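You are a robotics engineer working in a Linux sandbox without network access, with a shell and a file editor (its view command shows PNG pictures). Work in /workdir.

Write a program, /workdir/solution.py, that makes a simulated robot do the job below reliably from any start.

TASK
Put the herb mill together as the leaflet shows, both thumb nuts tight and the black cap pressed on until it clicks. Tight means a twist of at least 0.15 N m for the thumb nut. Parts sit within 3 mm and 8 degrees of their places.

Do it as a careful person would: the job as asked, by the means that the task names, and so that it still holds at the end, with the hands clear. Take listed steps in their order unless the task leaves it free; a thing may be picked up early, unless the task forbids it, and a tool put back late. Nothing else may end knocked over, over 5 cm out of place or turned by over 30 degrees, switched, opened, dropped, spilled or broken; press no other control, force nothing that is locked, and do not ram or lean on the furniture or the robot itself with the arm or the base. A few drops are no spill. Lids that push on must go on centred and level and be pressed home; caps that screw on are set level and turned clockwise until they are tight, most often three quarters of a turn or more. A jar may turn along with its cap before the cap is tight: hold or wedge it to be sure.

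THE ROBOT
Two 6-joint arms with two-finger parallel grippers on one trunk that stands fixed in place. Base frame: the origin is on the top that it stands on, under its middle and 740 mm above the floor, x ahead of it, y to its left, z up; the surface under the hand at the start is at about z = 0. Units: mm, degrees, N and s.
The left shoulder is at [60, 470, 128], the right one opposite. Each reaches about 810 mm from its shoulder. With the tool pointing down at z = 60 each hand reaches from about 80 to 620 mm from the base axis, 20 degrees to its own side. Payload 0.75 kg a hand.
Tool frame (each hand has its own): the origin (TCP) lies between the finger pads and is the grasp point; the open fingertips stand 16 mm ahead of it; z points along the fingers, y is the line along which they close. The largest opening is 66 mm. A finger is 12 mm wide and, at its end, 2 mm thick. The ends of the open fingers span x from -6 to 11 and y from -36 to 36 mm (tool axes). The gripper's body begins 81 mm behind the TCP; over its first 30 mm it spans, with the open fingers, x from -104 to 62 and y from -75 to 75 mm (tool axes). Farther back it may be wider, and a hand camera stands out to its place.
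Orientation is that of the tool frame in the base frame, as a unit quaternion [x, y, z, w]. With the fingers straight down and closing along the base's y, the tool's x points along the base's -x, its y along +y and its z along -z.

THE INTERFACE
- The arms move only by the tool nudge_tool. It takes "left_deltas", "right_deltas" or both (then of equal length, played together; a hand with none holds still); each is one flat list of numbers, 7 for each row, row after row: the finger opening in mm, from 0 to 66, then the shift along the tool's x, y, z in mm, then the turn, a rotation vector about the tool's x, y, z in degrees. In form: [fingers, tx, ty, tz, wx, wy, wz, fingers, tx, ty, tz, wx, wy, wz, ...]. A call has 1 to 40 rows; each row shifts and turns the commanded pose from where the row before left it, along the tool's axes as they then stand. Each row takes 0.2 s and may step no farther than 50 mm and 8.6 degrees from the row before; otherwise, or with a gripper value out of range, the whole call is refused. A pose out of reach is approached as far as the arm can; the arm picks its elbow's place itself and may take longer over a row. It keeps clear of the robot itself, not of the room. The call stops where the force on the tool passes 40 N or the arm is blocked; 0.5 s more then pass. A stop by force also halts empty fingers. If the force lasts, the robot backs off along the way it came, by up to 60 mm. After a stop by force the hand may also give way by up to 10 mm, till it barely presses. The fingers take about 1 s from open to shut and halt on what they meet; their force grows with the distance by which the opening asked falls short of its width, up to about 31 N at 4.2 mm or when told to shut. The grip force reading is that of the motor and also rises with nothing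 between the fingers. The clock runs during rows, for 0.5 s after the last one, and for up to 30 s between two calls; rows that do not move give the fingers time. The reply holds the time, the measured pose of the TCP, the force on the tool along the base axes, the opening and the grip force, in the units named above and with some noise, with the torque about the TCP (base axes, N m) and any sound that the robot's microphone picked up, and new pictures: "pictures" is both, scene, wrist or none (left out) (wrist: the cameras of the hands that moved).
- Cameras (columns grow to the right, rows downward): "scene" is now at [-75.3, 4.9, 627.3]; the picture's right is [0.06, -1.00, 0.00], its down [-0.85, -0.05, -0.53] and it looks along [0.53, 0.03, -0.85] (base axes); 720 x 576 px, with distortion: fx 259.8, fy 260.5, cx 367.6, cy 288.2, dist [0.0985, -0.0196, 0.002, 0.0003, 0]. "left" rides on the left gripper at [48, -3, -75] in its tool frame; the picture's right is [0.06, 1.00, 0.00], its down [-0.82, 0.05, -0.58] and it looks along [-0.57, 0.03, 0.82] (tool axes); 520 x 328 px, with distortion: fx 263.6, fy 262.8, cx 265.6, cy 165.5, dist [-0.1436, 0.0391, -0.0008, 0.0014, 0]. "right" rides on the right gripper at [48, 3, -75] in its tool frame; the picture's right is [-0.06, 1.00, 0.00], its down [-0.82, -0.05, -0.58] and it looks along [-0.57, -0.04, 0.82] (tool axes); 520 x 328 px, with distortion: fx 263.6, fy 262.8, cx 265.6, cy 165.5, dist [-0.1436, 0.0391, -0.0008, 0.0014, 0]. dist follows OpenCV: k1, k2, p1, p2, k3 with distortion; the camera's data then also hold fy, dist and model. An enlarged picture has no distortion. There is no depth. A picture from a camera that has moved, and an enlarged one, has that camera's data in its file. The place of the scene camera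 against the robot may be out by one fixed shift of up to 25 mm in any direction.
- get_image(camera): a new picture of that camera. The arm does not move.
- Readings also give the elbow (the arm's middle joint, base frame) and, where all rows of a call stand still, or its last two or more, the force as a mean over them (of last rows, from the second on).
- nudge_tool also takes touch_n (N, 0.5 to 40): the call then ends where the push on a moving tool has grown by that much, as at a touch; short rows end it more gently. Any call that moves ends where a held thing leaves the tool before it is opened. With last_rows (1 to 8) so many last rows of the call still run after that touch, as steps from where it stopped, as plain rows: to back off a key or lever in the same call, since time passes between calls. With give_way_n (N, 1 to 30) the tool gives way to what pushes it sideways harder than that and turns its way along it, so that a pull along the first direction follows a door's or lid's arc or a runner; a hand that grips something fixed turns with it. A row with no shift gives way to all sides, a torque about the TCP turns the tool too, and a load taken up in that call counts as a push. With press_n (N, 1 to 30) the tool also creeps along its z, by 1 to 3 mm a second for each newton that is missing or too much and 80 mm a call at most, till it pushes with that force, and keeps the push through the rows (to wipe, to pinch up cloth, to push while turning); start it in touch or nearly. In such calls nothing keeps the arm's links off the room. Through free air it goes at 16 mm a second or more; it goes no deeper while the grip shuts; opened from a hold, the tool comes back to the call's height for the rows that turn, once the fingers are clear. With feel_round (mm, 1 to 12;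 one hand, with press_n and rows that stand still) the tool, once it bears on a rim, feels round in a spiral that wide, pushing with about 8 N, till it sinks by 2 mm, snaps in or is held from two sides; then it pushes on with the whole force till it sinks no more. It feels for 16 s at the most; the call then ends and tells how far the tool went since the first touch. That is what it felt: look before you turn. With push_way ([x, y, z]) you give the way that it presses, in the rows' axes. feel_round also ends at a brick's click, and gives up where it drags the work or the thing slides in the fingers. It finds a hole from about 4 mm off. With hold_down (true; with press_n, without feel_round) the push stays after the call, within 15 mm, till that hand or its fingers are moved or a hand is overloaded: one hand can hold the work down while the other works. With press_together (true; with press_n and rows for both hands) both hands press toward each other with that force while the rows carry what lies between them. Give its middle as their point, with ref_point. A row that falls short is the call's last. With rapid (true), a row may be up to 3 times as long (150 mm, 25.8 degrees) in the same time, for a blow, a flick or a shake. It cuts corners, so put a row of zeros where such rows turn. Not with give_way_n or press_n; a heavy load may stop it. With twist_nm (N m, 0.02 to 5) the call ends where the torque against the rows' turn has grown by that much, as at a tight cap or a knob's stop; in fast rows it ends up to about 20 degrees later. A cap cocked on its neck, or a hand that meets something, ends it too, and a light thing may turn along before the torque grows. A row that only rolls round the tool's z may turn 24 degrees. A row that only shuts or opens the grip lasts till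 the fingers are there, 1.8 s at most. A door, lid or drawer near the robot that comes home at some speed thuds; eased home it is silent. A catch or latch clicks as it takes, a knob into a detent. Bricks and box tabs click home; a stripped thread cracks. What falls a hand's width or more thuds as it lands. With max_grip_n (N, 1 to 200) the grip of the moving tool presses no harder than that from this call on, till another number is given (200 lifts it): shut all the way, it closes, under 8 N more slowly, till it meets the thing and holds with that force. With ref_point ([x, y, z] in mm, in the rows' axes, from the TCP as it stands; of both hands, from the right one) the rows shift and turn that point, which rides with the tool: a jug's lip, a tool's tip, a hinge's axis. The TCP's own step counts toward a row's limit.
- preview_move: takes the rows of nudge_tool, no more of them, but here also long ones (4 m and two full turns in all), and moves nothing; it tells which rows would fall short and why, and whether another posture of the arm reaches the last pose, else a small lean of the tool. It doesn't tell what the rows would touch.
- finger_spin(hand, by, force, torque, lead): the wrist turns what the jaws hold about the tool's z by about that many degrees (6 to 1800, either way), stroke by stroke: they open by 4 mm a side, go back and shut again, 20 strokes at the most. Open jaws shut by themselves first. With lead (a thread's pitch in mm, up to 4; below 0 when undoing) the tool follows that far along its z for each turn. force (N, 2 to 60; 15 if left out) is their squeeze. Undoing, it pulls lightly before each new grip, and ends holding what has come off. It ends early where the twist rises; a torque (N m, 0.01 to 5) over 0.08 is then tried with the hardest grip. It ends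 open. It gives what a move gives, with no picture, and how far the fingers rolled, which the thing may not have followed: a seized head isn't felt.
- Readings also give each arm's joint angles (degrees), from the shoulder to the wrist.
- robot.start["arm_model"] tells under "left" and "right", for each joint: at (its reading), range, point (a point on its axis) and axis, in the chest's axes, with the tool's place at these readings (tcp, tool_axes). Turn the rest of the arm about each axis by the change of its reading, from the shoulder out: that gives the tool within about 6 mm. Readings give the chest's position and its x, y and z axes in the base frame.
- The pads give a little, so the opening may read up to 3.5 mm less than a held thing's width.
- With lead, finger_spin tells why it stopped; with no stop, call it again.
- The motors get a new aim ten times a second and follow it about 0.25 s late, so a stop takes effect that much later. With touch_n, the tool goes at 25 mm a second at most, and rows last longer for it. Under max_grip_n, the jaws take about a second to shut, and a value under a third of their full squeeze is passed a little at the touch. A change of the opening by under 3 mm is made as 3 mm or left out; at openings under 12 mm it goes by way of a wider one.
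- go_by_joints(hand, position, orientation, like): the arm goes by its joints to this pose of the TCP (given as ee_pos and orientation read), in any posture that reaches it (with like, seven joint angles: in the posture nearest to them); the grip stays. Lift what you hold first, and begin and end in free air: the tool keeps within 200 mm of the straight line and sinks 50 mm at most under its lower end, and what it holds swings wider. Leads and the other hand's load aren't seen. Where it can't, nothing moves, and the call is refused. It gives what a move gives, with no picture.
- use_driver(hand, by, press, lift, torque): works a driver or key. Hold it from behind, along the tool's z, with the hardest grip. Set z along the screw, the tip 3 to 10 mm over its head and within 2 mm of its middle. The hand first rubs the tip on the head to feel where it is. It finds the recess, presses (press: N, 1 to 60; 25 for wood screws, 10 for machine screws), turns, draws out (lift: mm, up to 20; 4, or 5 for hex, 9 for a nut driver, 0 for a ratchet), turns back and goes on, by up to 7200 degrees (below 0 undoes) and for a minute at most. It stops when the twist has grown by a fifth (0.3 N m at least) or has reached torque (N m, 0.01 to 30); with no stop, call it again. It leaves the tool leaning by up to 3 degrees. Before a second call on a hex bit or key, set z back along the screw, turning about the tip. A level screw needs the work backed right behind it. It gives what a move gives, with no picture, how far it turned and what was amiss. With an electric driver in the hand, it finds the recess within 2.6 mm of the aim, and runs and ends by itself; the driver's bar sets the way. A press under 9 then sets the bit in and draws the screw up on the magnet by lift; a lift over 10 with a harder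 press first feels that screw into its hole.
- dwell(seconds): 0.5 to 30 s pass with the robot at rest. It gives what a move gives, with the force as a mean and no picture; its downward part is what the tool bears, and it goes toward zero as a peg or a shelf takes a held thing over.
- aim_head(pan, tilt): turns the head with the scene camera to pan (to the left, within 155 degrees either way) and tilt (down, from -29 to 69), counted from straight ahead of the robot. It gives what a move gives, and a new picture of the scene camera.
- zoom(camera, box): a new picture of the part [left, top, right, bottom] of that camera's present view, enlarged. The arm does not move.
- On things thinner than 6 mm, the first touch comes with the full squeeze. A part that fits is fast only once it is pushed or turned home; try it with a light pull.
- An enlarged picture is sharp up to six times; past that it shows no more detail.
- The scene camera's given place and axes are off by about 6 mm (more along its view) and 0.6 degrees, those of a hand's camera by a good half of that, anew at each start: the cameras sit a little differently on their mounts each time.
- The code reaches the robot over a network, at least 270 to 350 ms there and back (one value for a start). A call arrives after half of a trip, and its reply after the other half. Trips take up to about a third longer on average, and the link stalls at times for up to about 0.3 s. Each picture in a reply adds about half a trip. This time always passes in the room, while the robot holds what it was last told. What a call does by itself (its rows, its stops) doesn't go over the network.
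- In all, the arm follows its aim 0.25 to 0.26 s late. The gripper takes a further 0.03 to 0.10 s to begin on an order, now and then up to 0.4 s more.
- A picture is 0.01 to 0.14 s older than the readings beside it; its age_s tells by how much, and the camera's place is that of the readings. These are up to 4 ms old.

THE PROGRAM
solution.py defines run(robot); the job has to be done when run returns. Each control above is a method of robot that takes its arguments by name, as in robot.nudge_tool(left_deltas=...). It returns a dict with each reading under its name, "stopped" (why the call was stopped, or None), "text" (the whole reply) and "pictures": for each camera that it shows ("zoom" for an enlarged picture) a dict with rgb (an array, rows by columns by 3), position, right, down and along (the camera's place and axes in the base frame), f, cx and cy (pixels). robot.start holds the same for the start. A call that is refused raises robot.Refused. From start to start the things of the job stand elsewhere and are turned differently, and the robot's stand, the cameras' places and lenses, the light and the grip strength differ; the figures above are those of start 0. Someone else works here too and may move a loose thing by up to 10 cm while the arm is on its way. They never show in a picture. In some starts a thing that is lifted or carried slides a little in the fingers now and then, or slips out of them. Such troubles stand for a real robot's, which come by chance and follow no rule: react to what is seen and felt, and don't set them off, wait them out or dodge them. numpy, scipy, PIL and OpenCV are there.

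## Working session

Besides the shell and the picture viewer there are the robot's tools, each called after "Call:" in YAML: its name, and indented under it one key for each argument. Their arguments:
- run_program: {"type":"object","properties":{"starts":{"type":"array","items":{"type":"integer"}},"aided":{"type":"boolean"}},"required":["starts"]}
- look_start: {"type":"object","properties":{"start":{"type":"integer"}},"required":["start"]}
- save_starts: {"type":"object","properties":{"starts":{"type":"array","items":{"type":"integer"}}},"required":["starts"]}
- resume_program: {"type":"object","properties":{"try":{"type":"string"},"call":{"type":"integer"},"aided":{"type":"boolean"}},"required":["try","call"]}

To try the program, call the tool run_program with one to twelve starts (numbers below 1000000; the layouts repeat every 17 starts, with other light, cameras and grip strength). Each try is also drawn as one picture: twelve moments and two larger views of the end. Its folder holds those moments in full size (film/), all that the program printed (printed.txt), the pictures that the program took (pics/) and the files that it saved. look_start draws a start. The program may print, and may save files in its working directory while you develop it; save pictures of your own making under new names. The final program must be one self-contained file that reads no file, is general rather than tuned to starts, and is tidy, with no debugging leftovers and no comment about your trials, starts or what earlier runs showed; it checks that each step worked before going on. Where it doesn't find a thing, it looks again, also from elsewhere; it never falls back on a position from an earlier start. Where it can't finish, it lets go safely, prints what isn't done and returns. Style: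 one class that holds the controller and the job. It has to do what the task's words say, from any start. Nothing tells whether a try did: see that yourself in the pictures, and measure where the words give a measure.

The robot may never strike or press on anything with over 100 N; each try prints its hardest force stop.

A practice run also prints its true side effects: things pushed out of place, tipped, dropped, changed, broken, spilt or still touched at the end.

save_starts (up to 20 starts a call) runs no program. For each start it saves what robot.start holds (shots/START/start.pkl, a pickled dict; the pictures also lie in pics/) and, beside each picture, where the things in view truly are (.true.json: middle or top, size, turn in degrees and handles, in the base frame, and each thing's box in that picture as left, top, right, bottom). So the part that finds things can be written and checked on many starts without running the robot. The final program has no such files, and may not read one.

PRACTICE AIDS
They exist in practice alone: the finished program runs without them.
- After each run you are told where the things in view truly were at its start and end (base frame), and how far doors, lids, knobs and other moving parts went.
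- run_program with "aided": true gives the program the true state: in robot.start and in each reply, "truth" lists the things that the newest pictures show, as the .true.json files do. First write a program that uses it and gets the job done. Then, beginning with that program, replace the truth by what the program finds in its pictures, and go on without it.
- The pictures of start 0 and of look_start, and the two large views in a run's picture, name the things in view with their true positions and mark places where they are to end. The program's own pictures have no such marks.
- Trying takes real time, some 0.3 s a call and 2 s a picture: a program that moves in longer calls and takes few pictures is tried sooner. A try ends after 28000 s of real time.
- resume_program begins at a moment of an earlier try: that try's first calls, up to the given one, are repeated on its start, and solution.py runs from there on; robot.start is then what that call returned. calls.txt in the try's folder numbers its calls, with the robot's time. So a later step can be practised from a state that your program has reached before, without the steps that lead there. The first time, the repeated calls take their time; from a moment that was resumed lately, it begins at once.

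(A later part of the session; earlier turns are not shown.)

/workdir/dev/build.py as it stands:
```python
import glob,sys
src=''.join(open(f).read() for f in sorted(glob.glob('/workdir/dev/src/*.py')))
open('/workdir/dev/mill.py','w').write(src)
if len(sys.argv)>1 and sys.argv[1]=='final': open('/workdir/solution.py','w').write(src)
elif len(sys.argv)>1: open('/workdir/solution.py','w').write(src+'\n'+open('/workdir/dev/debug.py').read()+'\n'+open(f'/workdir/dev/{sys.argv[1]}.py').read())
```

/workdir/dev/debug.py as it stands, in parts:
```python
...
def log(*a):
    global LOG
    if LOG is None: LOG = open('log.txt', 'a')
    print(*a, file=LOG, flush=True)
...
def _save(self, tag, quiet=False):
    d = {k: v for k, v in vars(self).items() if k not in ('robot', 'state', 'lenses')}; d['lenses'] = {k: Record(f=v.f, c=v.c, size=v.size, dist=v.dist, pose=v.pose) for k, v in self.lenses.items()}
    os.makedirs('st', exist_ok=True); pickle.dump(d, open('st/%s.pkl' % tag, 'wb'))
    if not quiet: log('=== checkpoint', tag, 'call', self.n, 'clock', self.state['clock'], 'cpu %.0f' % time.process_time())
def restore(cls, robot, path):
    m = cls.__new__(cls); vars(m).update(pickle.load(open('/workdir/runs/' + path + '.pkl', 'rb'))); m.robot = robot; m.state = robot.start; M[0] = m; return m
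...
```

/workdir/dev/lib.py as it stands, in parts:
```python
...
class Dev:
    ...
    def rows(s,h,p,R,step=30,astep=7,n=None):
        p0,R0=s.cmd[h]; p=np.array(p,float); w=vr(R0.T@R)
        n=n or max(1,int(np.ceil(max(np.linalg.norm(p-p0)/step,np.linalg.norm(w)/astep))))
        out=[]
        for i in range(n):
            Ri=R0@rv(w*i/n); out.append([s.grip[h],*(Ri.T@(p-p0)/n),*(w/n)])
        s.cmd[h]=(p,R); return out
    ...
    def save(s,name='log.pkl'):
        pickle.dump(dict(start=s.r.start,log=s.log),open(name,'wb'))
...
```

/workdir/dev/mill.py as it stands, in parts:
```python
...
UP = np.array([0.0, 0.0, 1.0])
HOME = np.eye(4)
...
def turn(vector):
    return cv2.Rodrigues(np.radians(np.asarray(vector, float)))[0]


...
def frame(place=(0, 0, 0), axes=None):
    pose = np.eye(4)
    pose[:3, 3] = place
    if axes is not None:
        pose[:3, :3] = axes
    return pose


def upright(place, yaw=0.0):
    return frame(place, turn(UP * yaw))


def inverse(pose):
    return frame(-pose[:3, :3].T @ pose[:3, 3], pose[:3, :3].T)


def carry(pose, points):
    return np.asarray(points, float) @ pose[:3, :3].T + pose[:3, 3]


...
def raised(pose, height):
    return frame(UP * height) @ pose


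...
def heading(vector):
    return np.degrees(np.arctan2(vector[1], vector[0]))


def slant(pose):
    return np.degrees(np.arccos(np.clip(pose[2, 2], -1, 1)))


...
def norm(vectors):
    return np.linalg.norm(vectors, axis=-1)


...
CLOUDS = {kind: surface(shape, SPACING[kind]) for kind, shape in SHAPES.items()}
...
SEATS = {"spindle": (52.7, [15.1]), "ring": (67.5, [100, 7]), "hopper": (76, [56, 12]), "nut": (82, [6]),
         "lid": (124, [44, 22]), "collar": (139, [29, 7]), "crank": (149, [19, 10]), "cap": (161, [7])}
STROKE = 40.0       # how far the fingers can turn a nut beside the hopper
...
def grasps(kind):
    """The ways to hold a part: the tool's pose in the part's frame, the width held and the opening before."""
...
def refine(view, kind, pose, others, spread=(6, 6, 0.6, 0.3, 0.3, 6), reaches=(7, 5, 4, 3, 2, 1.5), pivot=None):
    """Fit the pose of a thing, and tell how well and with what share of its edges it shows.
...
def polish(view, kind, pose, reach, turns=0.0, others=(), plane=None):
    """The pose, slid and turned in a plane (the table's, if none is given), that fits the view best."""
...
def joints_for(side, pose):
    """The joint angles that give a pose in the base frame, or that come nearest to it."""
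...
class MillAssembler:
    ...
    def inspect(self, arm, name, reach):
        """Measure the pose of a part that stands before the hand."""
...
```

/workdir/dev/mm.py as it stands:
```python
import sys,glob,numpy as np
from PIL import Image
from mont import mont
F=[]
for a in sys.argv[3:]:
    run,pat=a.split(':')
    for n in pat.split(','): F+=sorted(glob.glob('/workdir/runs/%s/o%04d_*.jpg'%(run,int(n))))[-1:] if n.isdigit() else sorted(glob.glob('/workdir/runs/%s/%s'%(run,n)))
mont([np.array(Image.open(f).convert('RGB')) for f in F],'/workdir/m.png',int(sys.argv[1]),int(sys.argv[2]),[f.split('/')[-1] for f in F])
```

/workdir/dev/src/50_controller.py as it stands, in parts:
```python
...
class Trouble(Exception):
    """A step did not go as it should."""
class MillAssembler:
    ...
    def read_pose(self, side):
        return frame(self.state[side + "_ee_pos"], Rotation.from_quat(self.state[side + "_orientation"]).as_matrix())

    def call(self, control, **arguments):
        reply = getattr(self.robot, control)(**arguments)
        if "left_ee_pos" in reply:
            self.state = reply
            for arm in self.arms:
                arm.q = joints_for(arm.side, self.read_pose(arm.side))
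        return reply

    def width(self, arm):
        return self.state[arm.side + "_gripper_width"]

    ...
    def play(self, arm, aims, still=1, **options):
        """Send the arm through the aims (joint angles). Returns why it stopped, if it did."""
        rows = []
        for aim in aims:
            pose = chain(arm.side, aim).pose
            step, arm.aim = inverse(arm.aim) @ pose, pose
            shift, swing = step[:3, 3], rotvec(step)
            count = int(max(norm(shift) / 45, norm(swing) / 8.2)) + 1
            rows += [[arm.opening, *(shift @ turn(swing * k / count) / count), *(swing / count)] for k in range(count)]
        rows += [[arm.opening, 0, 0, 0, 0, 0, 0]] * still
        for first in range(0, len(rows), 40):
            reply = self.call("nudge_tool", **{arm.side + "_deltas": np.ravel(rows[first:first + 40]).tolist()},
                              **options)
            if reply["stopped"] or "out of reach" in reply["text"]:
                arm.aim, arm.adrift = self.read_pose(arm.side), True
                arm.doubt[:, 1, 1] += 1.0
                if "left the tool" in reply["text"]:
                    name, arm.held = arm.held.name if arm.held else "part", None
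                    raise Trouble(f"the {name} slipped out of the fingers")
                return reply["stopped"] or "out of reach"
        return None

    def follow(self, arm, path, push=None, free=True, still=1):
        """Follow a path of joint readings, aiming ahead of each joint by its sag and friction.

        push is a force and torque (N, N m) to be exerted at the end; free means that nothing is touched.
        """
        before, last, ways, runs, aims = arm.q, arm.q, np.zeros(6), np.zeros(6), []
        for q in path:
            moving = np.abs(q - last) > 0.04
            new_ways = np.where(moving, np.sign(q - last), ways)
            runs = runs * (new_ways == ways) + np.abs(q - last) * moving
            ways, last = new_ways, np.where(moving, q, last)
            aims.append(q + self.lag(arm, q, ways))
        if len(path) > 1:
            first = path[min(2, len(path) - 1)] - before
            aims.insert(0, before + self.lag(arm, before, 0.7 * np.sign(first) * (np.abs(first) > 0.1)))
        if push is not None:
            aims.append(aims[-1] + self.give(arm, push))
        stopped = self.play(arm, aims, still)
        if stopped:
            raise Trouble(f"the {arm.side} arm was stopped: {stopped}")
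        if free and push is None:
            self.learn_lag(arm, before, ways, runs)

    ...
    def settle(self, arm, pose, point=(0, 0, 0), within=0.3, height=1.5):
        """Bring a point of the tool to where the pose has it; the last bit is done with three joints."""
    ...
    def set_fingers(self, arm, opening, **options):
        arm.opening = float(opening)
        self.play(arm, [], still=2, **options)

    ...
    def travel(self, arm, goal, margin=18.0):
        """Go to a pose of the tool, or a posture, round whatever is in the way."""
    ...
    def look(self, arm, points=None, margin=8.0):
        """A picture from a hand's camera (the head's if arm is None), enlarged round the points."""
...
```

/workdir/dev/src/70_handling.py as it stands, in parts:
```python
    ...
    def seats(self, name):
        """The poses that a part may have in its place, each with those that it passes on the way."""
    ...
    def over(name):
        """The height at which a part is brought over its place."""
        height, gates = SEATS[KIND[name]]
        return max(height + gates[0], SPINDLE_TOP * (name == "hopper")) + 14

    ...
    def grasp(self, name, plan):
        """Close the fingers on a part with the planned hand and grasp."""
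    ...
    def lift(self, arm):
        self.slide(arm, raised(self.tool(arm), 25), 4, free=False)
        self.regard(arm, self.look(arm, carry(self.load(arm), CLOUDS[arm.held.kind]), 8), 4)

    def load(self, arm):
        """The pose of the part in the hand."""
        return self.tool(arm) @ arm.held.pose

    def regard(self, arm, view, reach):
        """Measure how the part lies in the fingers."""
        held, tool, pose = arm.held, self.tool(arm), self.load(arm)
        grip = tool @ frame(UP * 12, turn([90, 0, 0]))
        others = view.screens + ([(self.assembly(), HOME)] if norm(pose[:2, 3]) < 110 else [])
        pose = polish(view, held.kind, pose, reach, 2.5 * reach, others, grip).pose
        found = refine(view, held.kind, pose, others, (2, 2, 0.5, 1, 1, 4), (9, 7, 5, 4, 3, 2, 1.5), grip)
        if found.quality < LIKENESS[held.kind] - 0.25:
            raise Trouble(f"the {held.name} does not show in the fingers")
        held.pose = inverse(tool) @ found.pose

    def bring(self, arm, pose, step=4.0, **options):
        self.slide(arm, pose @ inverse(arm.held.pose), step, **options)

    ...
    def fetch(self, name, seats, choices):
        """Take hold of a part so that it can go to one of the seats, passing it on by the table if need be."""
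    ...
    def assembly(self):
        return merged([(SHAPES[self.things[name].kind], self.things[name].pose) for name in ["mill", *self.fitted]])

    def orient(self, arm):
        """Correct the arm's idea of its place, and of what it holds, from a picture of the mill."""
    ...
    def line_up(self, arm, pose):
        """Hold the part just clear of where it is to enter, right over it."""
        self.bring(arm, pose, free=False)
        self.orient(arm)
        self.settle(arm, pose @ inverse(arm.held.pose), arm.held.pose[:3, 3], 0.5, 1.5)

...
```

View /workdir/m.png

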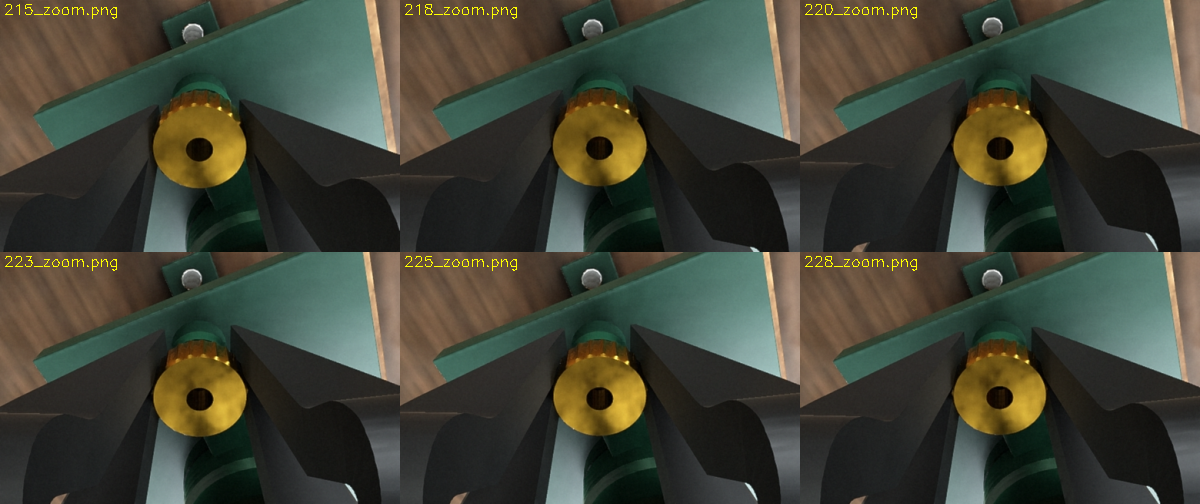

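```bash
cd /workdir/dev; cat > src/80_job.py <<'E'

    # ------------------------------------------------------ the thumb nuts

    def roll(self, arm, rows):
        """Play rows of finger opening, shift along the fingers and roll about them; gives the twist at the end."""
        aims = []
        for opening, shift, angle in rows:
            arm.opening, arm.aim = opening, arm.aim @ upright(UP * shift, angle)
            aims += [opening, 0, 0, shift, 0, 0, angle]
        self.nudge(arm, np.array(aims + [opening, 0, 0, 0, 0, 0, 0] * 2, float))
        return self.state[arm.side + "_ft_torque"][2]

    def locate_nut(self, arm, name, seat):
        """Measure how high the nut is on its stud."""
        view, thing = self.orient(arm), self.things[name]
        others = view.screens + [(self.assembly(), HOME)]
        start = upright([*seat[:2, 3], thing.pose[2, 3]], heading(seat[:3, 0]))
        found = refine(view, "nut", start, others, (0.3, 0.3, 1.5, 2, 2, 0))
        if found.quality < 0.55 or slant(found.pose) > 6:
            del self.things[name]
            raise Trouble(f"the {name} does not sit level on its stud")
        thing.pose = raised(seat, found.pose[2, 3] - seat[2, 3])
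        return thing.pose

    def start_thread(self, arm, seat):
        """Set the held nut on the middle of its stud and give it a first turn."""
        top = raised(seat, SEATS["nut"][1][0]) @ upright([0, 0, 0], STROKE / 2)
        for _ in range(6):
            self.line_up(arm, raised(top, 3))
            self.bring(arm, raised(top, -3), 1.5, free=False)
            self.orient(arm)
            if norm((self.load(arm) - top)[:2, 3]) < 1.0:
                self.roll(arm, [(0, 0, STROKE / 4)] * 4)
                self.things[arm.held.name], arm.held = Record(kind="nut", pose=top), None
                return
        raise Trouble(f"the {arm.held.name} could not be set on its stud")

    def run_down(self, arm, name, seat, grasp):
        """Turn the nut in short strokes, with a light grip that slips once it is seated."""
        wide, light = grasp.width + 6, grasp.width - 2.0
        for batch in range(20):
            self.set_fingers(arm, wide)
            pose = raised(self.locate_nut(arm, name, seat), 2) @ upright([0, 0, 0], -STROKE / 2) @ grasp.pose
            self.settle(arm, pose, UP * 12, 1.5, 1.5)
            press, grip = (4, 0) if batch == 0 else (0, light)
            stroke = [(wide, 0, 0), (wide, 0, -STROKE / 2), (wide, 0, -STROKE / 2), (grip, 0, 0),
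                      (grip, press, STROKE / 2), (grip, 0, STROKE / 2), (grip, -press, 0)]
            twist = self.roll(arm, stroke * (2 if batch == 0 else 5))
            log('   twist',twist, self.width(arm), self.state[arm.side+'_finger_force'], (joints_for(arm.side,arm.aim)-arm.q)); self.tell(arm,'batch')
            if twist < -0.2 or twist > 0.2:
                return
        raise Trouble(f"the {name} does not run down its stud")

    def screw_on(self, name):
        plan = self.fetch(name, self.seats(name), [grasp for grasp in grasps("nut") if slant(grasp.pose) > 179])
        arm, seat = plan.arm, plan.seat.pose
        self.lift(arm)
        self.travel(arm, raised(seat, self.over(name) - seat[2, 3]) @ inverse(arm.held.pose), 6)
        self.orient(arm)
        self.start_thread(arm, seat)
        self.run_down(arm, name, seat, plan.grasp)
E
python3 - <<'E'
p='/workdir/dev/src/50_controller.py'; s=open(p).read()
a=s.index("        for first in range(0, len(rows), 40):"); b=s.index("    def follow(self")
s=s[:a]+'''        for first in range(0, len(rows), 40):
            stopped = self.nudge(arm, np.ravel(rows[first:first + 40]), **options)
            if stopped:
                return stopped
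        return None

    def nudge(self, arm, rows, **options):
        """Play rows of the robot's own kind. Returns why it stopped, if it did."""
        reply = self.call("nudge_tool", **{arm.side + "_deltas": rows.tolist()}, **options)
        stopped = reply["stopped"] or ("out of reach" if "out of reach" in reply["text"] else None)
        if stopped:
            arm.aim, arm.adrift = self.read_pose(arm.side), True
            arm.doubt[:, 1, 1] += 1.0
            if "left the tool" in stopped and arm.held:
                name, arm.held = arm.held.name, None
                raise Trouble(f"the {name} slipped out of the fingers")
        return stopped

'''+s[b:]
open(p,'w').write(s)
p='/workdir/dev/src/70_handling.py'; s=open(p).read()
s=s.replace("""        pose = polish(view, held.kind, pose, reach, 2.5 * reach, others, grip).pose
        found = refine(view, held.kind, pose, others, (2, 2, 0.5, 1, 1, 4), (9, 7, 5, 4, 3, 2, 1.5), grip)
        if found""","""        found = refine(view, held.kind, pose, others, (1.5, 1.5, 0.5, 0.5, 0.5, 1), (9, 7, 5, 4, 3, 2, 1.5), grip)
        moved = refine(view, held.kind, polish(view, held.kind, pose, reach, 3 * reach, others, grip).pose, others,
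                       (2, 2, 0.5, 1, 1, 4), (7, 5, 4, 3, 2, 1.5), grip)
        if moved.quality > found.quality + 0.04:
            found = moved
        if found""")
open(p,'w').write(s)
E
cat > x7.py <<'E'
def run(robot):
    m=restore(Debug,robot,'024_start3/st/hopper'); m.things['hopper'].pose[2,3]=76
    try:
        m.screw_on('second nut'); arm=m.arms[1]
        m.roll(arm,[(29,0,0),(29,0,-20),(0,0,0)])
        for k in range(8):
            t=m.roll(arm,[(0,0,0.7)]); log('   twist',t,joints_for(arm.side,arm.aim)-arm.q,arm.q[5]); 
            if abs(t)>.45: break
        m.look(arm,carry(frame([0,-60,82]),CLOUDS['nut']),20); m.truth('first nut','second nut')
    except Exception: log(traceback.format_exc()); print('EXC')
E
python3 build.py x7
```

```text
(no output)
```

Call:
resume_program:
  try: "024_start3"
  call: 153
  aided: true

```text
start 3: the program ran to its end; ended at 359 s after 24 calls; force stops 0; side effects: none; picture: runs/027_start3/film.png
truly, at the start (base frame, mm): mill box middle [208.0, 121.0, 19.0], turned 71.0 degrees; burr spindle middle [486.0, -112.0, 58.0], turned 164.0 degrees; burr ring middle [338.0, -116.0, 10.0], turned -105.0 degrees; mill hopper middle [463.0, 61.0, 24.0], turned 86.0 degrees; hopper lid middle [312.0, 251.0, 8.0], turned 37.0 degrees; setting collar middle [436.0, -292.0, 5.0], turned 113.0 degrees; crank handle middle [336.0, -243.0, 17.0], turned 114.0 degrees; thumb nut middle [273.0, -197.0, 7.0], turned 85.0 degrees; thumb nut middle [248.0, -64.0, 7.0], turned -82.0 degrees; spindle cap middle [224.0, -22.0, 8.0], turned 61.0 degrees; spindle rest middle [420.0, -130.0, 11.0], turned -90.0 degrees; leaflet middle [631.0, -1.0, 133.0], turned -88.0 degrees
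truly, at the end (base frame, mm): mill box middle [208.0, 121.0, 19.0], turned 71.0 degrees; burr spindle middle [350.0, 30.0, 111.0], turned 150.0 degrees; burr ring middle [350.0, 30.0, 78.0], turned -165.0 degrees; mill hopper middle [351.0, 30.0, 100.0], turned 90.0 degrees; hopper lid middle [312.0, 251.0, 8.0], turned 37.0 degrees; setting collar middle [436.0, -292.0, 5.0], turned 113.0 degrees; crank handle middle [336.0, -243.0, 17.0], turned 114.0 degrees; thumb nut middle [273.0, -197.0, 7.0], turned 85.0 degrees; thumb nut middle [350.0, -30.0, 95.0], turned -100.0 degrees; spindle cap middle [224.0, -22.0, 8.0], turned 61.0 degrees; spindle rest middle [420.0, -130.0, 11.0], turned -90.0 degrees; leaflet middle [631.0, -1.0, 133.0], turned -88.0 degrees
EXC
```

```bash
cd /workdir/runs; cat 027_start3/log.txt | cut -c1-220 | tail -28; cd ../dev; python3 mm.py 2 700 "027_start3:o*locate*"
```

```text
 #174 orient q 0.87 [-0.81  0.12 -0.28  0.   -0.09  0.19]
 #174 locate_nut nut q 0.88/1.00 [ -0.1 -60.   88. ] t1.3 y-0.0 | true [  0. -60.  88.] t0 y-100
 #176 settle t359 tool [ -0.  -59.7 110.8] F [0.4 1.1 0.9] Mz -0.07 w 29.5 lag [-0.  -0.1 -1.1  0.1  0.3 -0.1]
Traceback (most recent call last):
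  File "solution.py", line 1619, in run
    m.screw_on('second nut'); arm=m.arms[1]
    ~~~~~~~~~~^^^^^^^^^^^^^^
  File "solution.py", line 1515, in screw_on
    self.run_down(arm, name, seat, plan.grasp)
    ~~~~~~~~~~~~~^^^^^^^^^^^^^^^^^^^^^^^^^^^^^
  File "solution.py", line 1502, in run_down
    twist = self.roll(arm, stroke * (2 if batch == 0 else 5))
  File "solution.py", line 1464, in roll
    self.nudge(arm, np.array(aims + [opening, 0, 0, 0, 0, 0, 0] * 2, float))
    ~~~~~~~~~~^^^^^^^^^^^^^^^^^^^^^^^^^^^^^^^^^^^^^^^^^^^^^^^^^^^^^^^^^^^^^^
  File "solution.py", line 794, in nudge
    reply = self.call("nudge_tool", **{arm.side + "_deltas": rows.tolist()}, **options)
  File "solution.py", line 1536, in call
    r = super().call(control, **k); self.n += 1
  File "solution.py", line 728, in call
    reply = getattr(self.robot, control)(**arguments)
Refused: row 5 steps farther than a row can; nothing moved
```

```bash
cd /workdir/dev; python3 - <<'E'
p='/workdir/dev/src/80_job.py'; s=open(p).read()
a=s.index("            press, grip = (4, 0)"); b=s.index("            log('   twist'")
s=s[:a]+'''            back, forth = [(wide, 0, 0)] + [(wide, 0, -STROKE / 2)] * 2, [(light, 0, 0)] + [(light, 0, STROKE / 2)] * 2
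            if batch == 0:
                forth = [(0, 0, 0), (0, 4, 0), (0, 0, STROKE / 2), (0, 0, STROKE / 2), (0, -4, 0)]
            twist = self.roll(arm, (back + forth) * (2 if batch == 0 else 6))
'''+s[b:]
open(p,'w').write(s)
E
python3 build.py x7
```

```text
(no output)
```

Call:
resume_program:
  try: "024_start3"
  call: 153
  aided: true

```text
start 3: the program ran to its end; ended at 367 s after 30 calls; force stops 1, the hardest at 40 N; side effects: hm nut1 is still touched; picture: runs/028_start3/film.png
truly, at the start (base frame, mm): mill box middle [208.0, 121.0, 19.0], turned 71.0 degrees; burr spindle middle [486.0, -112.0, 58.0], turned 164.0 degrees; burr ring middle [338.0, -116.0, 10.0], turned -105.0 degrees; mill hopper middle [463.0, 61.0, 24.0], turned 86.0 degrees; hopper lid middle [312.0, 251.0, 8.0], turned 37.0 degrees; setting collar middle [436.0, -292.0, 5.0], turned 113.0 degrees; crank handle middle [336.0, -243.0, 17.0], turned 114.0 degrees; thumb nut middle [273.0, -197.0, 7.0], turned 85.0 degrees; thumb nut middle [248.0, -64.0, 7.0], turned -82.0 degrees; spindle cap middle [224.0, -22.0, 8.0], turned 61.0 degrees; spindle rest middle [420.0, -130.0, 11.0], turned -90.0 degrees; leaflet middle [631.0, -1.0, 133.0], turned -88.0 degrees
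truly, at the end (base frame, mm): mill box middle [208.0, 121.0, 19.0], turned 71.0 degrees; burr spindle middle [350.0, 30.0, 111.0], turned 150.0 degrees; burr ring middle [350.0, 30.0, 78.0], turned -165.0 degrees; mill hopper middle [351.0, 30.0, 100.0], turned 90.0 degrees; hopper lid middle [312.0, 251.0, 8.0], turned 37.0 degrees; setting collar middle [436.0, -292.0, 5.0], turned 113.0 degrees; crank handle middle [336.0, -243.0, 17.0], turned 114.0 degrees; thumb nut middle [273.0, -197.0, 7.0], turned 85.0 degrees; thumb nut middle [350.0, -30.0, 97.0], turned -57.0 degrees; spindle cap middle [224.0, -22.0, 8.0], turned 61.0 degrees; spindle rest middle [420.0, -130.0, 11.0], turned -90.0 degrees; leaflet middle [631.0, -1.0, 133.0], turned -88.0 degrees
EXC
```

```bash
cd /workdir/runs; cat 028_start3/log.txt | cut -c1-220 | tail -28; cd ../dev; L=$(ls ../runs/028_start3/o*.jpg | tail -3 | xargs -n1 basename | tr '\n' ',' | sed 's/,$//'); python3 mm.py 3 520 "028_start3:$L"
```

```text
 #179 regard nut q 0.97/1.00 [  1.9 -57.2  89.3] t0.9 y20.0 | true [  3. -57.  88.] t3 y-57
 #180 bring t363 [ -1.3 -59.1  91.1] t0.3 y20.2 F [ 1.6  2.6 -2.3] Mz -0.06 w 22.2 lag [-0.4 -2.2 -0.4 -0.1 -0.2 -0.2]
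 #181 orient q 0.88 [-0.06 -0.04 -0.31 -0.01 -0.04 -0.04]
 #181 regard nut q 0.95/1.00 [ -0.6 -60.6  90.3] t0.4 y20.2 | true [  0. -60.  89.] t1 y-56
 #181 regard nut q 0.95/1.00 [ -0.6 -60.6  90.4] t1.0 y20.2 | true [  0. -60.  89.] t1 y-56
  #183 nudge_tool stops so far: 1, the hardest at 40 N | stopped in row 2 (right hand): the force on the tool passed its limit at 40 N (the readings are from after the stop); the commanded pose is now the measured one
Traceback (most recent call last):
  File "solution.py", line 1619, in run
    m.screw_on('second nut'); arm=m.arms[1]
    ~~~~~~~~~~^^^^^^^^^^^^^^
  File "solution.py", line 1514, in screw_on
    self.start_thread(arm, seat)
    ~~~~~~~~~~~~~~~~~^^^^^^^^^^^
  File "solution.py", line 1483, in start_thread
    self.line_up(arm, raised(top, 3))
    ~~~~~~~~~~~~^^^^^^^^^^^^^^^^^^^^^
  File "solution.py", line 1411, in line_up
    self.settle(arm, pose @ inverse(arm.held.pose), arm.held.pose[:3, 3], 0.5, 1.5)
    ~~~~~~~~~~~^^^^^^^^^^^^^^^^^^^^^^^^^^^^^^^^^^^^^^^^^^^^^^^^^^^^^^^^^^^^^^^^^^^^
  File "solution.py", line 1600, in f
    r = getattr(MillAssembler, name)(self, arm, *a, **k)
  File "solution.py", line 851, in settle
    self.follow(arm, [arm.q + self.fine_step(arm, miss, point, abs(miss[2]) > 0.6 * height)])
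    ~~~~~~~~~~~^^^^^^^^^^^^^^^^^^^^^^^^^^^^^^^^^^^^^^^^^^^^^^^^^^^^^^^^^^^^^^^^^^^^^^^^^^^^^^
  File "solution.py", line 823, in follow
    raise Trouble(f"the {arm.side} arm was stopped: {stopped}")
<run_path>.Trouble: the right arm was stopped: stopped in row 2 (right hand): the force on the tool passed its limit at 40 N (the readings are from after the stop); the commanded pose is now the measured one
```

View /workdir/m.png

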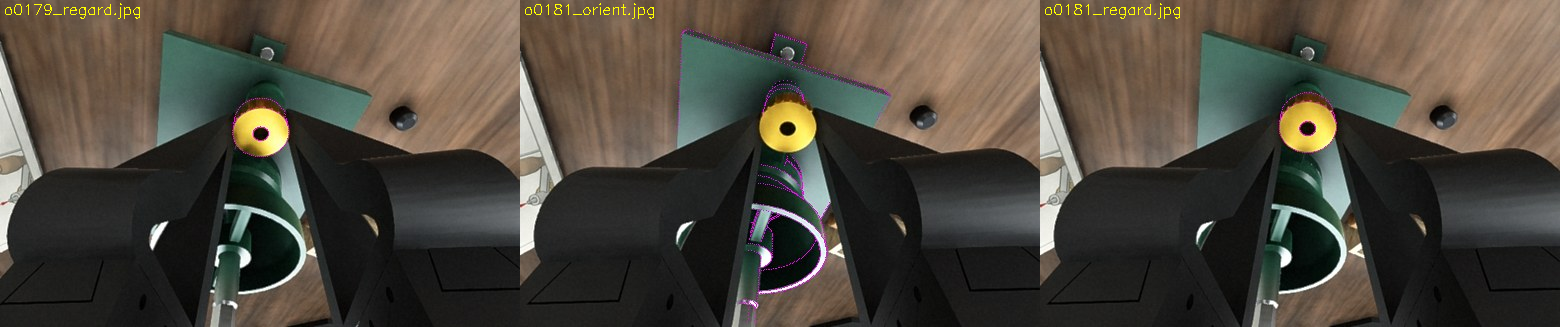

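```bash
cd /workdir/runs; cat 028_start3/log.txt | cut -c1-200 | grep -v " orient" | head -32 | tail -26;  cat 027_start3/log.txt | cut -c1-200 | grep -v " orient" | head -18 | tail -11
```

```text
 #168 regard nut q 0.90/1.00 [  0.8 -60.7 103.9] t0.6 y-0.4 | true [  1. -61. 103.] t1 y-83
 #168 regard nut q 0.94/1.00 [  0.8 -59.5 103.2] t4.1 y-0.4 | true [  1. -61. 103.] t1 y-83
 #169 bring t349 [  1.  -59.9  91.9] t0.1 y19.8 F [1.1 0.3 1.6] Mz -0.05 w 22.7 lag [ 0.3 -0.7  0.2  0.  -0.4 -0.5]
 #170 regard nut q 0.95/1.00 [  1.4 -60.1  92.4] t0.2 y19.7 | true [  2. -60.  91.] t1 y-62
 #170 regard nut q 0.97/1.00 [  0.9 -58.7  91.1] t4.1 y19.6 | true [  2. -60.  91.] t1 y-62
 #177 settle t358 [ -0.4 -60.4  91.2] t0.7 y20.0 F [-3.3 -5.4 -2.2] Mz -0.01 w 22.4 lag [-0.1 -1.3 -0.9 -0.  -0.5 -0.1]
 #178 bring t361 [  1.8 -57.8  90.1] t0.8 y20.0 F [3.7 6.  3.1] Mz 0.02 w 22.4 lag [ 0.2 -2.   0.1 -0.1 -0.4  0.1]
 #179 regard nut q 0.96/1.00 [  2.  -57.6  90.2] t0.8 y20.0 | true [  3. -57.  88.] t3 y-57
 #179 regard nut q 0.97/1.00 [  1.9 -57.2  89.3] t0.9 y20.0 | true [  3. -57.  88.] t3 y-57
 #180 bring t363 [ -1.3 -59.1  91.1] t0.3 y20.2 F [ 1.6  2.6 -2.3] Mz -0.06 w 22.2 lag [-0.4 -2.2 -0.4 -0.1 -0.2 -0.2]
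 #181 regard nut q 0.95/1.00 [ -0.6 -60.6  90.3] t0.4 y20.2 | true [  0. -60.  89.] t1 y-56
 #181 regard nut q 0.95/1.00 [ -0.6 -60.6  90.4] t1.0 y20.2 | true [  0. -60.  89.] t1 y-56
  #183 nudge_tool stops so far: 1, the hardest at 40 N | stopped in row 2 (right hand): the force on the tool passed its limit at 40 N (the readings are from after the stop); the commanded pose is now
Traceback (most recent call last):
  File "solution.py", line 1619, in run
    m.screw_on('second nut'); arm=m.arms[1]
    ~~~~~~~~~~^^^^^^^^^^^^^^
  File "solution.py", line 1514, in screw_on
    self.start_thread(arm, seat)
    ~~~~~~~~~~~~~~~~~^^^^^^^^^^^
  File "solution.py", line 1483, in start_thread
    self.line_up(arm, raised(top, 3))
    ~~~~~~~~~~~~^^^^^^^^^^^^^^^^^^^^^
  File "solution.py", line 1411, in line_up
    self.settle(arm, pose @ inverse(arm.held.pose), arm.held.pose[:3, 3], 0.5, 1.5)
    ~~~~~~~~~~~^^^^^^^^^^^^^^^^^^^^^^^^^^^^^^^^^^^^^^^^^^^^^^^^^^^^^^^^^^^^^^^^^^^^
Traceback (most recent call last):
```

```bash
cd /workdir/dev; cat > x8.py <<'E'
def run(robot):
    m=restore(Debug,robot,'028_start3/st/180'); arm=m.arms[1]; log(arm.friction)
    old=m.nudge
    def nudge(arm,rows,**k):
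        log(rows.reshape(-1,7)); r=old(arm,rows,**k); m.tell(arm,'after'); m.look(arm,carry(frame([0,-60,88]),CLOUDS['nut']),10); m.truth('second nut'); return r
    m.nudge=nudge
    try:
        m.orient(arm); pose=upright([0,-60,91],20)
        m.settle(arm, pose @ inverse(arm.held.pose), arm.held.pose[:3, 3], 0.5, 1.5)
    except Exception: log(traceback.format_exc()); print('EXC')
E
python3 build.py x8; tail -8 ../runs/028_start3/calls.txt
```

```text
176 357.1 s nudge_tool
177 358.4 s nudge_tool
178 360.6 s nudge_tool
179 360.9 s zoom
180 362.8 s nudge_tool
181 363.2 s zoom
182 365.1 s nudge_tool
183 366.6 s nudge_tool
```

Call:
resume_program:
  try: "028_start3"
  call: 180
  aided: true

```text
start 3: the program ran to its end; ended at 365 s after 2 calls; force stops 0; side effects: hm nut1 is still touched; picture: runs/029_start3/film.png
truly, at the start (base frame, mm): mill box middle [208.0, 121.0, 19.0], turned 71.0 degrees; burr spindle middle [486.0, -112.0, 58.0], turned 164.0 degrees; burr ring middle [338.0, -116.0, 10.0], turned -105.0 degrees; mill hopper middle [463.0, 61.0, 24.0], turned 86.0 degrees; hopper lid middle [312.0, 251.0, 8.0], turned 37.0 degrees; setting collar middle [436.0, -292.0, 5.0], turned 113.0 degrees; crank handle middle [336.0, -243.0, 17.0], turned 114.0 degrees; thumb nut middle [273.0, -197.0, 7.0], turned 85.0 degrees; thumb nut middle [248.0, -64.0, 7.0], turned -82.0 degrees; spindle cap middle [224.0, -22.0, 8.0], turned 61.0 degrees; spindle rest middle [420.0, -130.0, 11.0], turned -90.0 degrees; leaflet middle [631.0, -1.0, 133.0], turned -88.0 degrees
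truly, at the end (base frame, mm): mill box middle [208.0, 121.0, 19.0], turned 71.0 degrees; burr spindle middle [350.0, 30.0, 111.0], turned 150.0 degrees; burr ring middle [350.0, 30.0, 78.0], turned -165.0 degrees; mill hopper middle [351.0, 30.0, 100.0], turned 90.0 degrees; hopper lid middle [312.0, 251.0, 8.0], turned 37.0 degrees; setting collar middle [436.0, -292.0, 5.0], turned 113.0 degrees; crank handle middle [336.0, -243.0, 17.0], turned 114.0 degrees; thumb nut middle [273.0, -197.0, 7.0], turned 85.0 degrees; thumb nut middle [351.0, -29.0, 99.0], turned -56.0 degrees; spindle cap middle [224.0, -22.0, 8.0], turned 61.0 degrees; spindle rest middle [420.0, -130.0, 11.0], turned -90.0 degrees; leaflet middle [631.0, -1.0, 133.0], turned -88.0 degrees
EXC
```

```bash
cd /workdir/runs; cat 029_start3/log.txt | cut -c1-200 | head -30; tail -4 029_start3/log.txt
```

```text
[[ 0.   -0.1   0.31]
 [-0.19  0.4   0.55]
 [-0.15 -0.34  0.41]
 [-0.6   0.    0.18]
 [-0.92 -0.2   0.18]
 [ 0.   -0.15  0.28]]
 #181 orient q 0.88 [-0.07  0.   -0.31 -0.03 -0.04 -0.04]
 #181 regard nut q 0.95/1.00 [ -0.6 -60.6  90.3] t0.4 y20.2 | true [  0. -60.  89.] t1 y-56
 #181 regard nut q 0.95/1.00 [ -0.9 -60.   89.5] t1.6 y20.2 | true [  0. -60.  89.] t1 y-56
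[[ 0.   -4.33 -0.96  5.7   0.11  0.03 -0.27]
 [ 0.    0.    0.    0.    0.    0.    0.  ]]
 #182 after t365 [  1.  -59.4  92.5] t0.6 y20.2 F [-3.5 -4.2 -2.5] Mz 0.00 w 22.2 lag [-0.  -1.3 -0.5 -0.2 -0.6 -0.1]
Traceback (most recent call last):
  File "solution.py", line 1624, in run
    m.settle(arm, pose @ inverse(arm.held.pose), arm.held.pose[:3, 3], 0.5, 1.5)
    ~~~~~~~~^^^^^^^^^^^^^^^^^^^^^^^^^^^^^^^^^^^^^^^^^^^^^^^^^^^^^^^^^^^^^^^^^^^^
  File "solution.py", line 1600, in f
    r = getattr(MillAssembler, name)(self, arm, *a, **k)
  File "solution.py", line 851, in settle
    self.follow(arm, [arm.q + self.fine_step(arm, miss, point, abs(miss[2]) > 0.6 * height)])
    ~~~~~~~~~~~^^^^^^^^^^^^^^^^^^^^^^^^^^^^^^^^^^^^^^^^^^^^^^^^^^^^^^^^^^^^^^^^^^^^^^^^^^^^^^
  File "solution.py", line 821, in follow
    stopped = self.play(arm, aims, still)
  File "solution.py", line 787, in play
    stopped = self.nudge(arm, np.ravel(rows[first:first + 40]), **options)
  File "solution.py", line 1620, in nudge
    log(rows.reshape(-1,7)); r=old(arm,rows,**k); m.tell(arm,'after'); m.look(arm,carry(frame([0,-60,88]),CLOUDS['nut']),10); m.truth('second nut'); return r
                                                  ~~~~~~^^^^^^^^^^^^^
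  File "solution.py", line 1590, in _state
    self.save(str(self.n), True)
AttributeError: Can't get local object 'run.<locals>.nudge'
```

```bash
cd /workdir/dev; sed -i "s/('robot', 'state', 'lenses')/('robot', 'state', 'lenses', 'nudge')/" debug.py; python3 build.py x8
```

```text
(no output)
```

Call:
resume_program:
  try: "028_start3"
  call: 180
  aided: true

```text
start 3: the program ran to its end; ended at 376 s after 15 calls; force stops 0; side effects: hm nut1 is still touched; hm nut1 does not stay where it was left; picture: runs/030_start3/film.png
truly, at the start (base frame, mm): mill box middle [208.0, 121.0, 19.0], turned 71.0 degrees; burr spindle middle [486.0, -112.0, 58.0], turned 164.0 degrees; burr ring middle [338.0, -116.0, 10.0], turned -105.0 degrees; mill hopper middle [463.0, 61.0, 24.0], turned 86.0 degrees; hopper lid middle [312.0, 251.0, 8.0], turned 37.0 degrees; setting collar middle [436.0, -292.0, 5.0], turned 113.0 degrees; crank handle middle [336.0, -243.0, 17.0], turned 114.0 degrees; thumb nut middle [273.0, -197.0, 7.0], turned 85.0 degrees; thumb nut middle [248.0, -64.0, 7.0], turned -82.0 degrees; spindle cap middle [224.0, -22.0, 8.0], turned 61.0 degrees; spindle rest middle [420.0, -130.0, 11.0], turned -90.0 degrees; leaflet middle [631.0, -1.0, 133.0], turned -88.0 degrees
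truly, at the end (base frame, mm): mill box middle [208.0, 121.0, 19.0], turned 71.0 degrees; burr spindle middle [350.0, 30.0, 111.0], turned 150.0 degrees; burr ring middle [350.0, 30.0, 78.0], turned -165.0 degrees; mill hopper middle [351.0, 30.0, 100.0], turned 90.0 degrees; hopper lid middle [312.0, 251.0, 8.0], turned 37.0 degrees; setting collar middle [436.0, -292.0, 5.0], turned 113.0 degrees; crank handle middle [336.0, -243.0, 17.0], turned 114.0 degrees; thumb nut middle [273.0, -197.0, 7.0], turned 85.0 degrees; thumb nut middle [351.0, -29.0, 98.0], turned -57.0 degrees; spindle cap middle [224.0, -22.0, 8.0], turned 61.0 degrees; spindle rest middle [420.0, -130.0, 11.0], turned -90.0 degrees; leaflet middle [631.0, -1.0, 133.0], turned -88.0 degrees
```

```bash
cd /workdir/runs; cat 030_start3/log.txt | cut -c1-200 | tail -n +10 | grep -v "^ \[ *0\. *0\. *0\. *0\."; cd ../dev;  L=$(ls ../runs/030_start3/pics/*zoom.png | tail -6 | xargs -n1 basename | tr '\n' ',' | sed 's/,$//; s/\([0-9]*_zoom\)/pics\/\1/g'); python3 mm.py 3 400 "030_start3:$L"
```

```text
[[ 0.   -4.36 -0.97  5.7   0.11  0.02 -0.27]
 #182 after t365 [  0.8 -59.7  92.3] t0.6 y20.2 F [-3.2 -3.7 -2.1] Mz 0.00 w 22.2 lag [-0.1 -1.2 -0.7 -0.1 -0.5 -0.1]
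   truth {'second nut': '[  1. -59.  91.] yaw -56 tilt 1'}
[[ 0.   -0.18  1.99  7.31 -1.26  0.4   0.02]
 #184 after t367 [ -0.9 -59.5  90.3] t0.4 y20.2 F [-2.2 -5.3 -0.2] Mz 0.03 w 22.4 lag [-0.2 -0.5 -1.   0.2 -0.  -0.3]
   truth {'second nut': '[  0. -60.  89.] yaw -57 tilt 1'}
[[ 0.    0.38 -1.26 -7.47  1.17 -0.11 -0.03]
 #186 after t369 [ -0.5 -59.6  90.2] t0.3 y20.2 F [0.5 0.4 0.3] Mz -0.03 w 22.2 lag [-0.1 -1.4 -0.9 -0.3 -0.3 -0.2]
   truth {'second nut': '[  0. -60.  89.] yaw -57 tilt 1'}
[[ 0.    0.2  -0.17  0.1   0.02  0.09  0.  ]
 #188 after t370 [ -0.5 -59.6  90.2] t0.3 y20.2 F [-3.9 -3.7 -1.5] Mz -0.01 w 22.2 lag [-0.1 -1.3 -0.9 -0.3 -0.2 -0.1]
   truth {'second nut': '[  0. -60.  89.] yaw -57 tilt 1'}
[[ 0.    0.26 -0.19 -0.    0.05  0.07 -0.  ]
 #190 after t372 [ -0.6 -59.5  90.3] t0.3 y20.2 F [-4.6 -5.8 -1.8] Mz -0.04 w 22.2 lag [-0.1 -1.3 -0.9 -0.4 -0.3 -0.2]
   truth {'second nut': '[  0. -60.  89.] yaw -57 tilt 1'}
[[ 0.    0.24 -0.18 -0.1   0.07  0.1  -0.01]
 #192 after t374 [  2.  -59.6  92.4] t0.6 y20.3 F [-2.1 -3.8 -1.1] Mz -0.02 w 22.2 lag [-0.1 -1.3 -0.5  0.  -0.3 -0. ]
   truth {'second nut': '[  3. -59.  91.] yaw -57 tilt 1'}
[[ 0.   -1.09  2.    7.25 -1.31  0.28 -0.12]
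 #194 after t376 [  0.8 -58.5  91.3] t0.4 y20.3 F [-0.9 -0.2  0.2] Mz -0.05 w 22.2 lag [-0.1 -0.5 -0.8  0.1  0.3 -0.1]
   truth {'second nut': '[  1. -59.  90.] yaw -57 tilt 1'}
 #195 settle t376 [  0.8 -58.5  91.3] t0.4 y20.3 F [-0.9 -0.2  0.2] Mz -0.05 w 22.2 lag [-0.1 -0.5 -0.8  0.1  0.3 -0.1]
```

View /workdir/m.png

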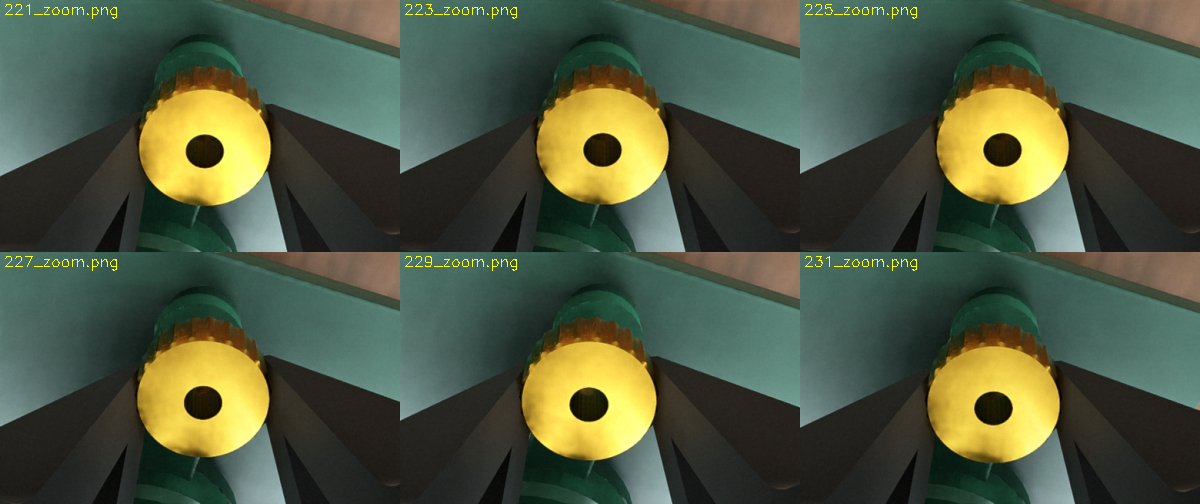

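```bash
cd /workdir/dev; python3 - <<'E'
from PIL import Image
import numpy as np
a=Image.open('/workdir/runs/025_start3/o0165_regard.jpg'); b=Image.open('/workdir/runs/028_start3/o0168_regard.jpg'); print(a.size)
import glob; c=Image.open(sorted(glob.glob('/workdir/runs/028_start3/o*inspect.jpg'))[-1])
W=a.size[0]; H=a.size[1]
ims=[a.crop((W*.28,H*.15,W*.72,H*.85)).resize((560,560),Image.LANCZOS),b.crop((W*.4,H*.18,W*.6,H*.5)).resize((560,560),Image.LANCZOS),c.crop((W*.25,H*.1,W*.75,H*.9)).resize((560,560),Image.LANCZOS)]
Image.fromarray(np.hstack([np.array(i) for i in ims])).save('/workdir/m.png')
E
```

```text
(520, 327)
```

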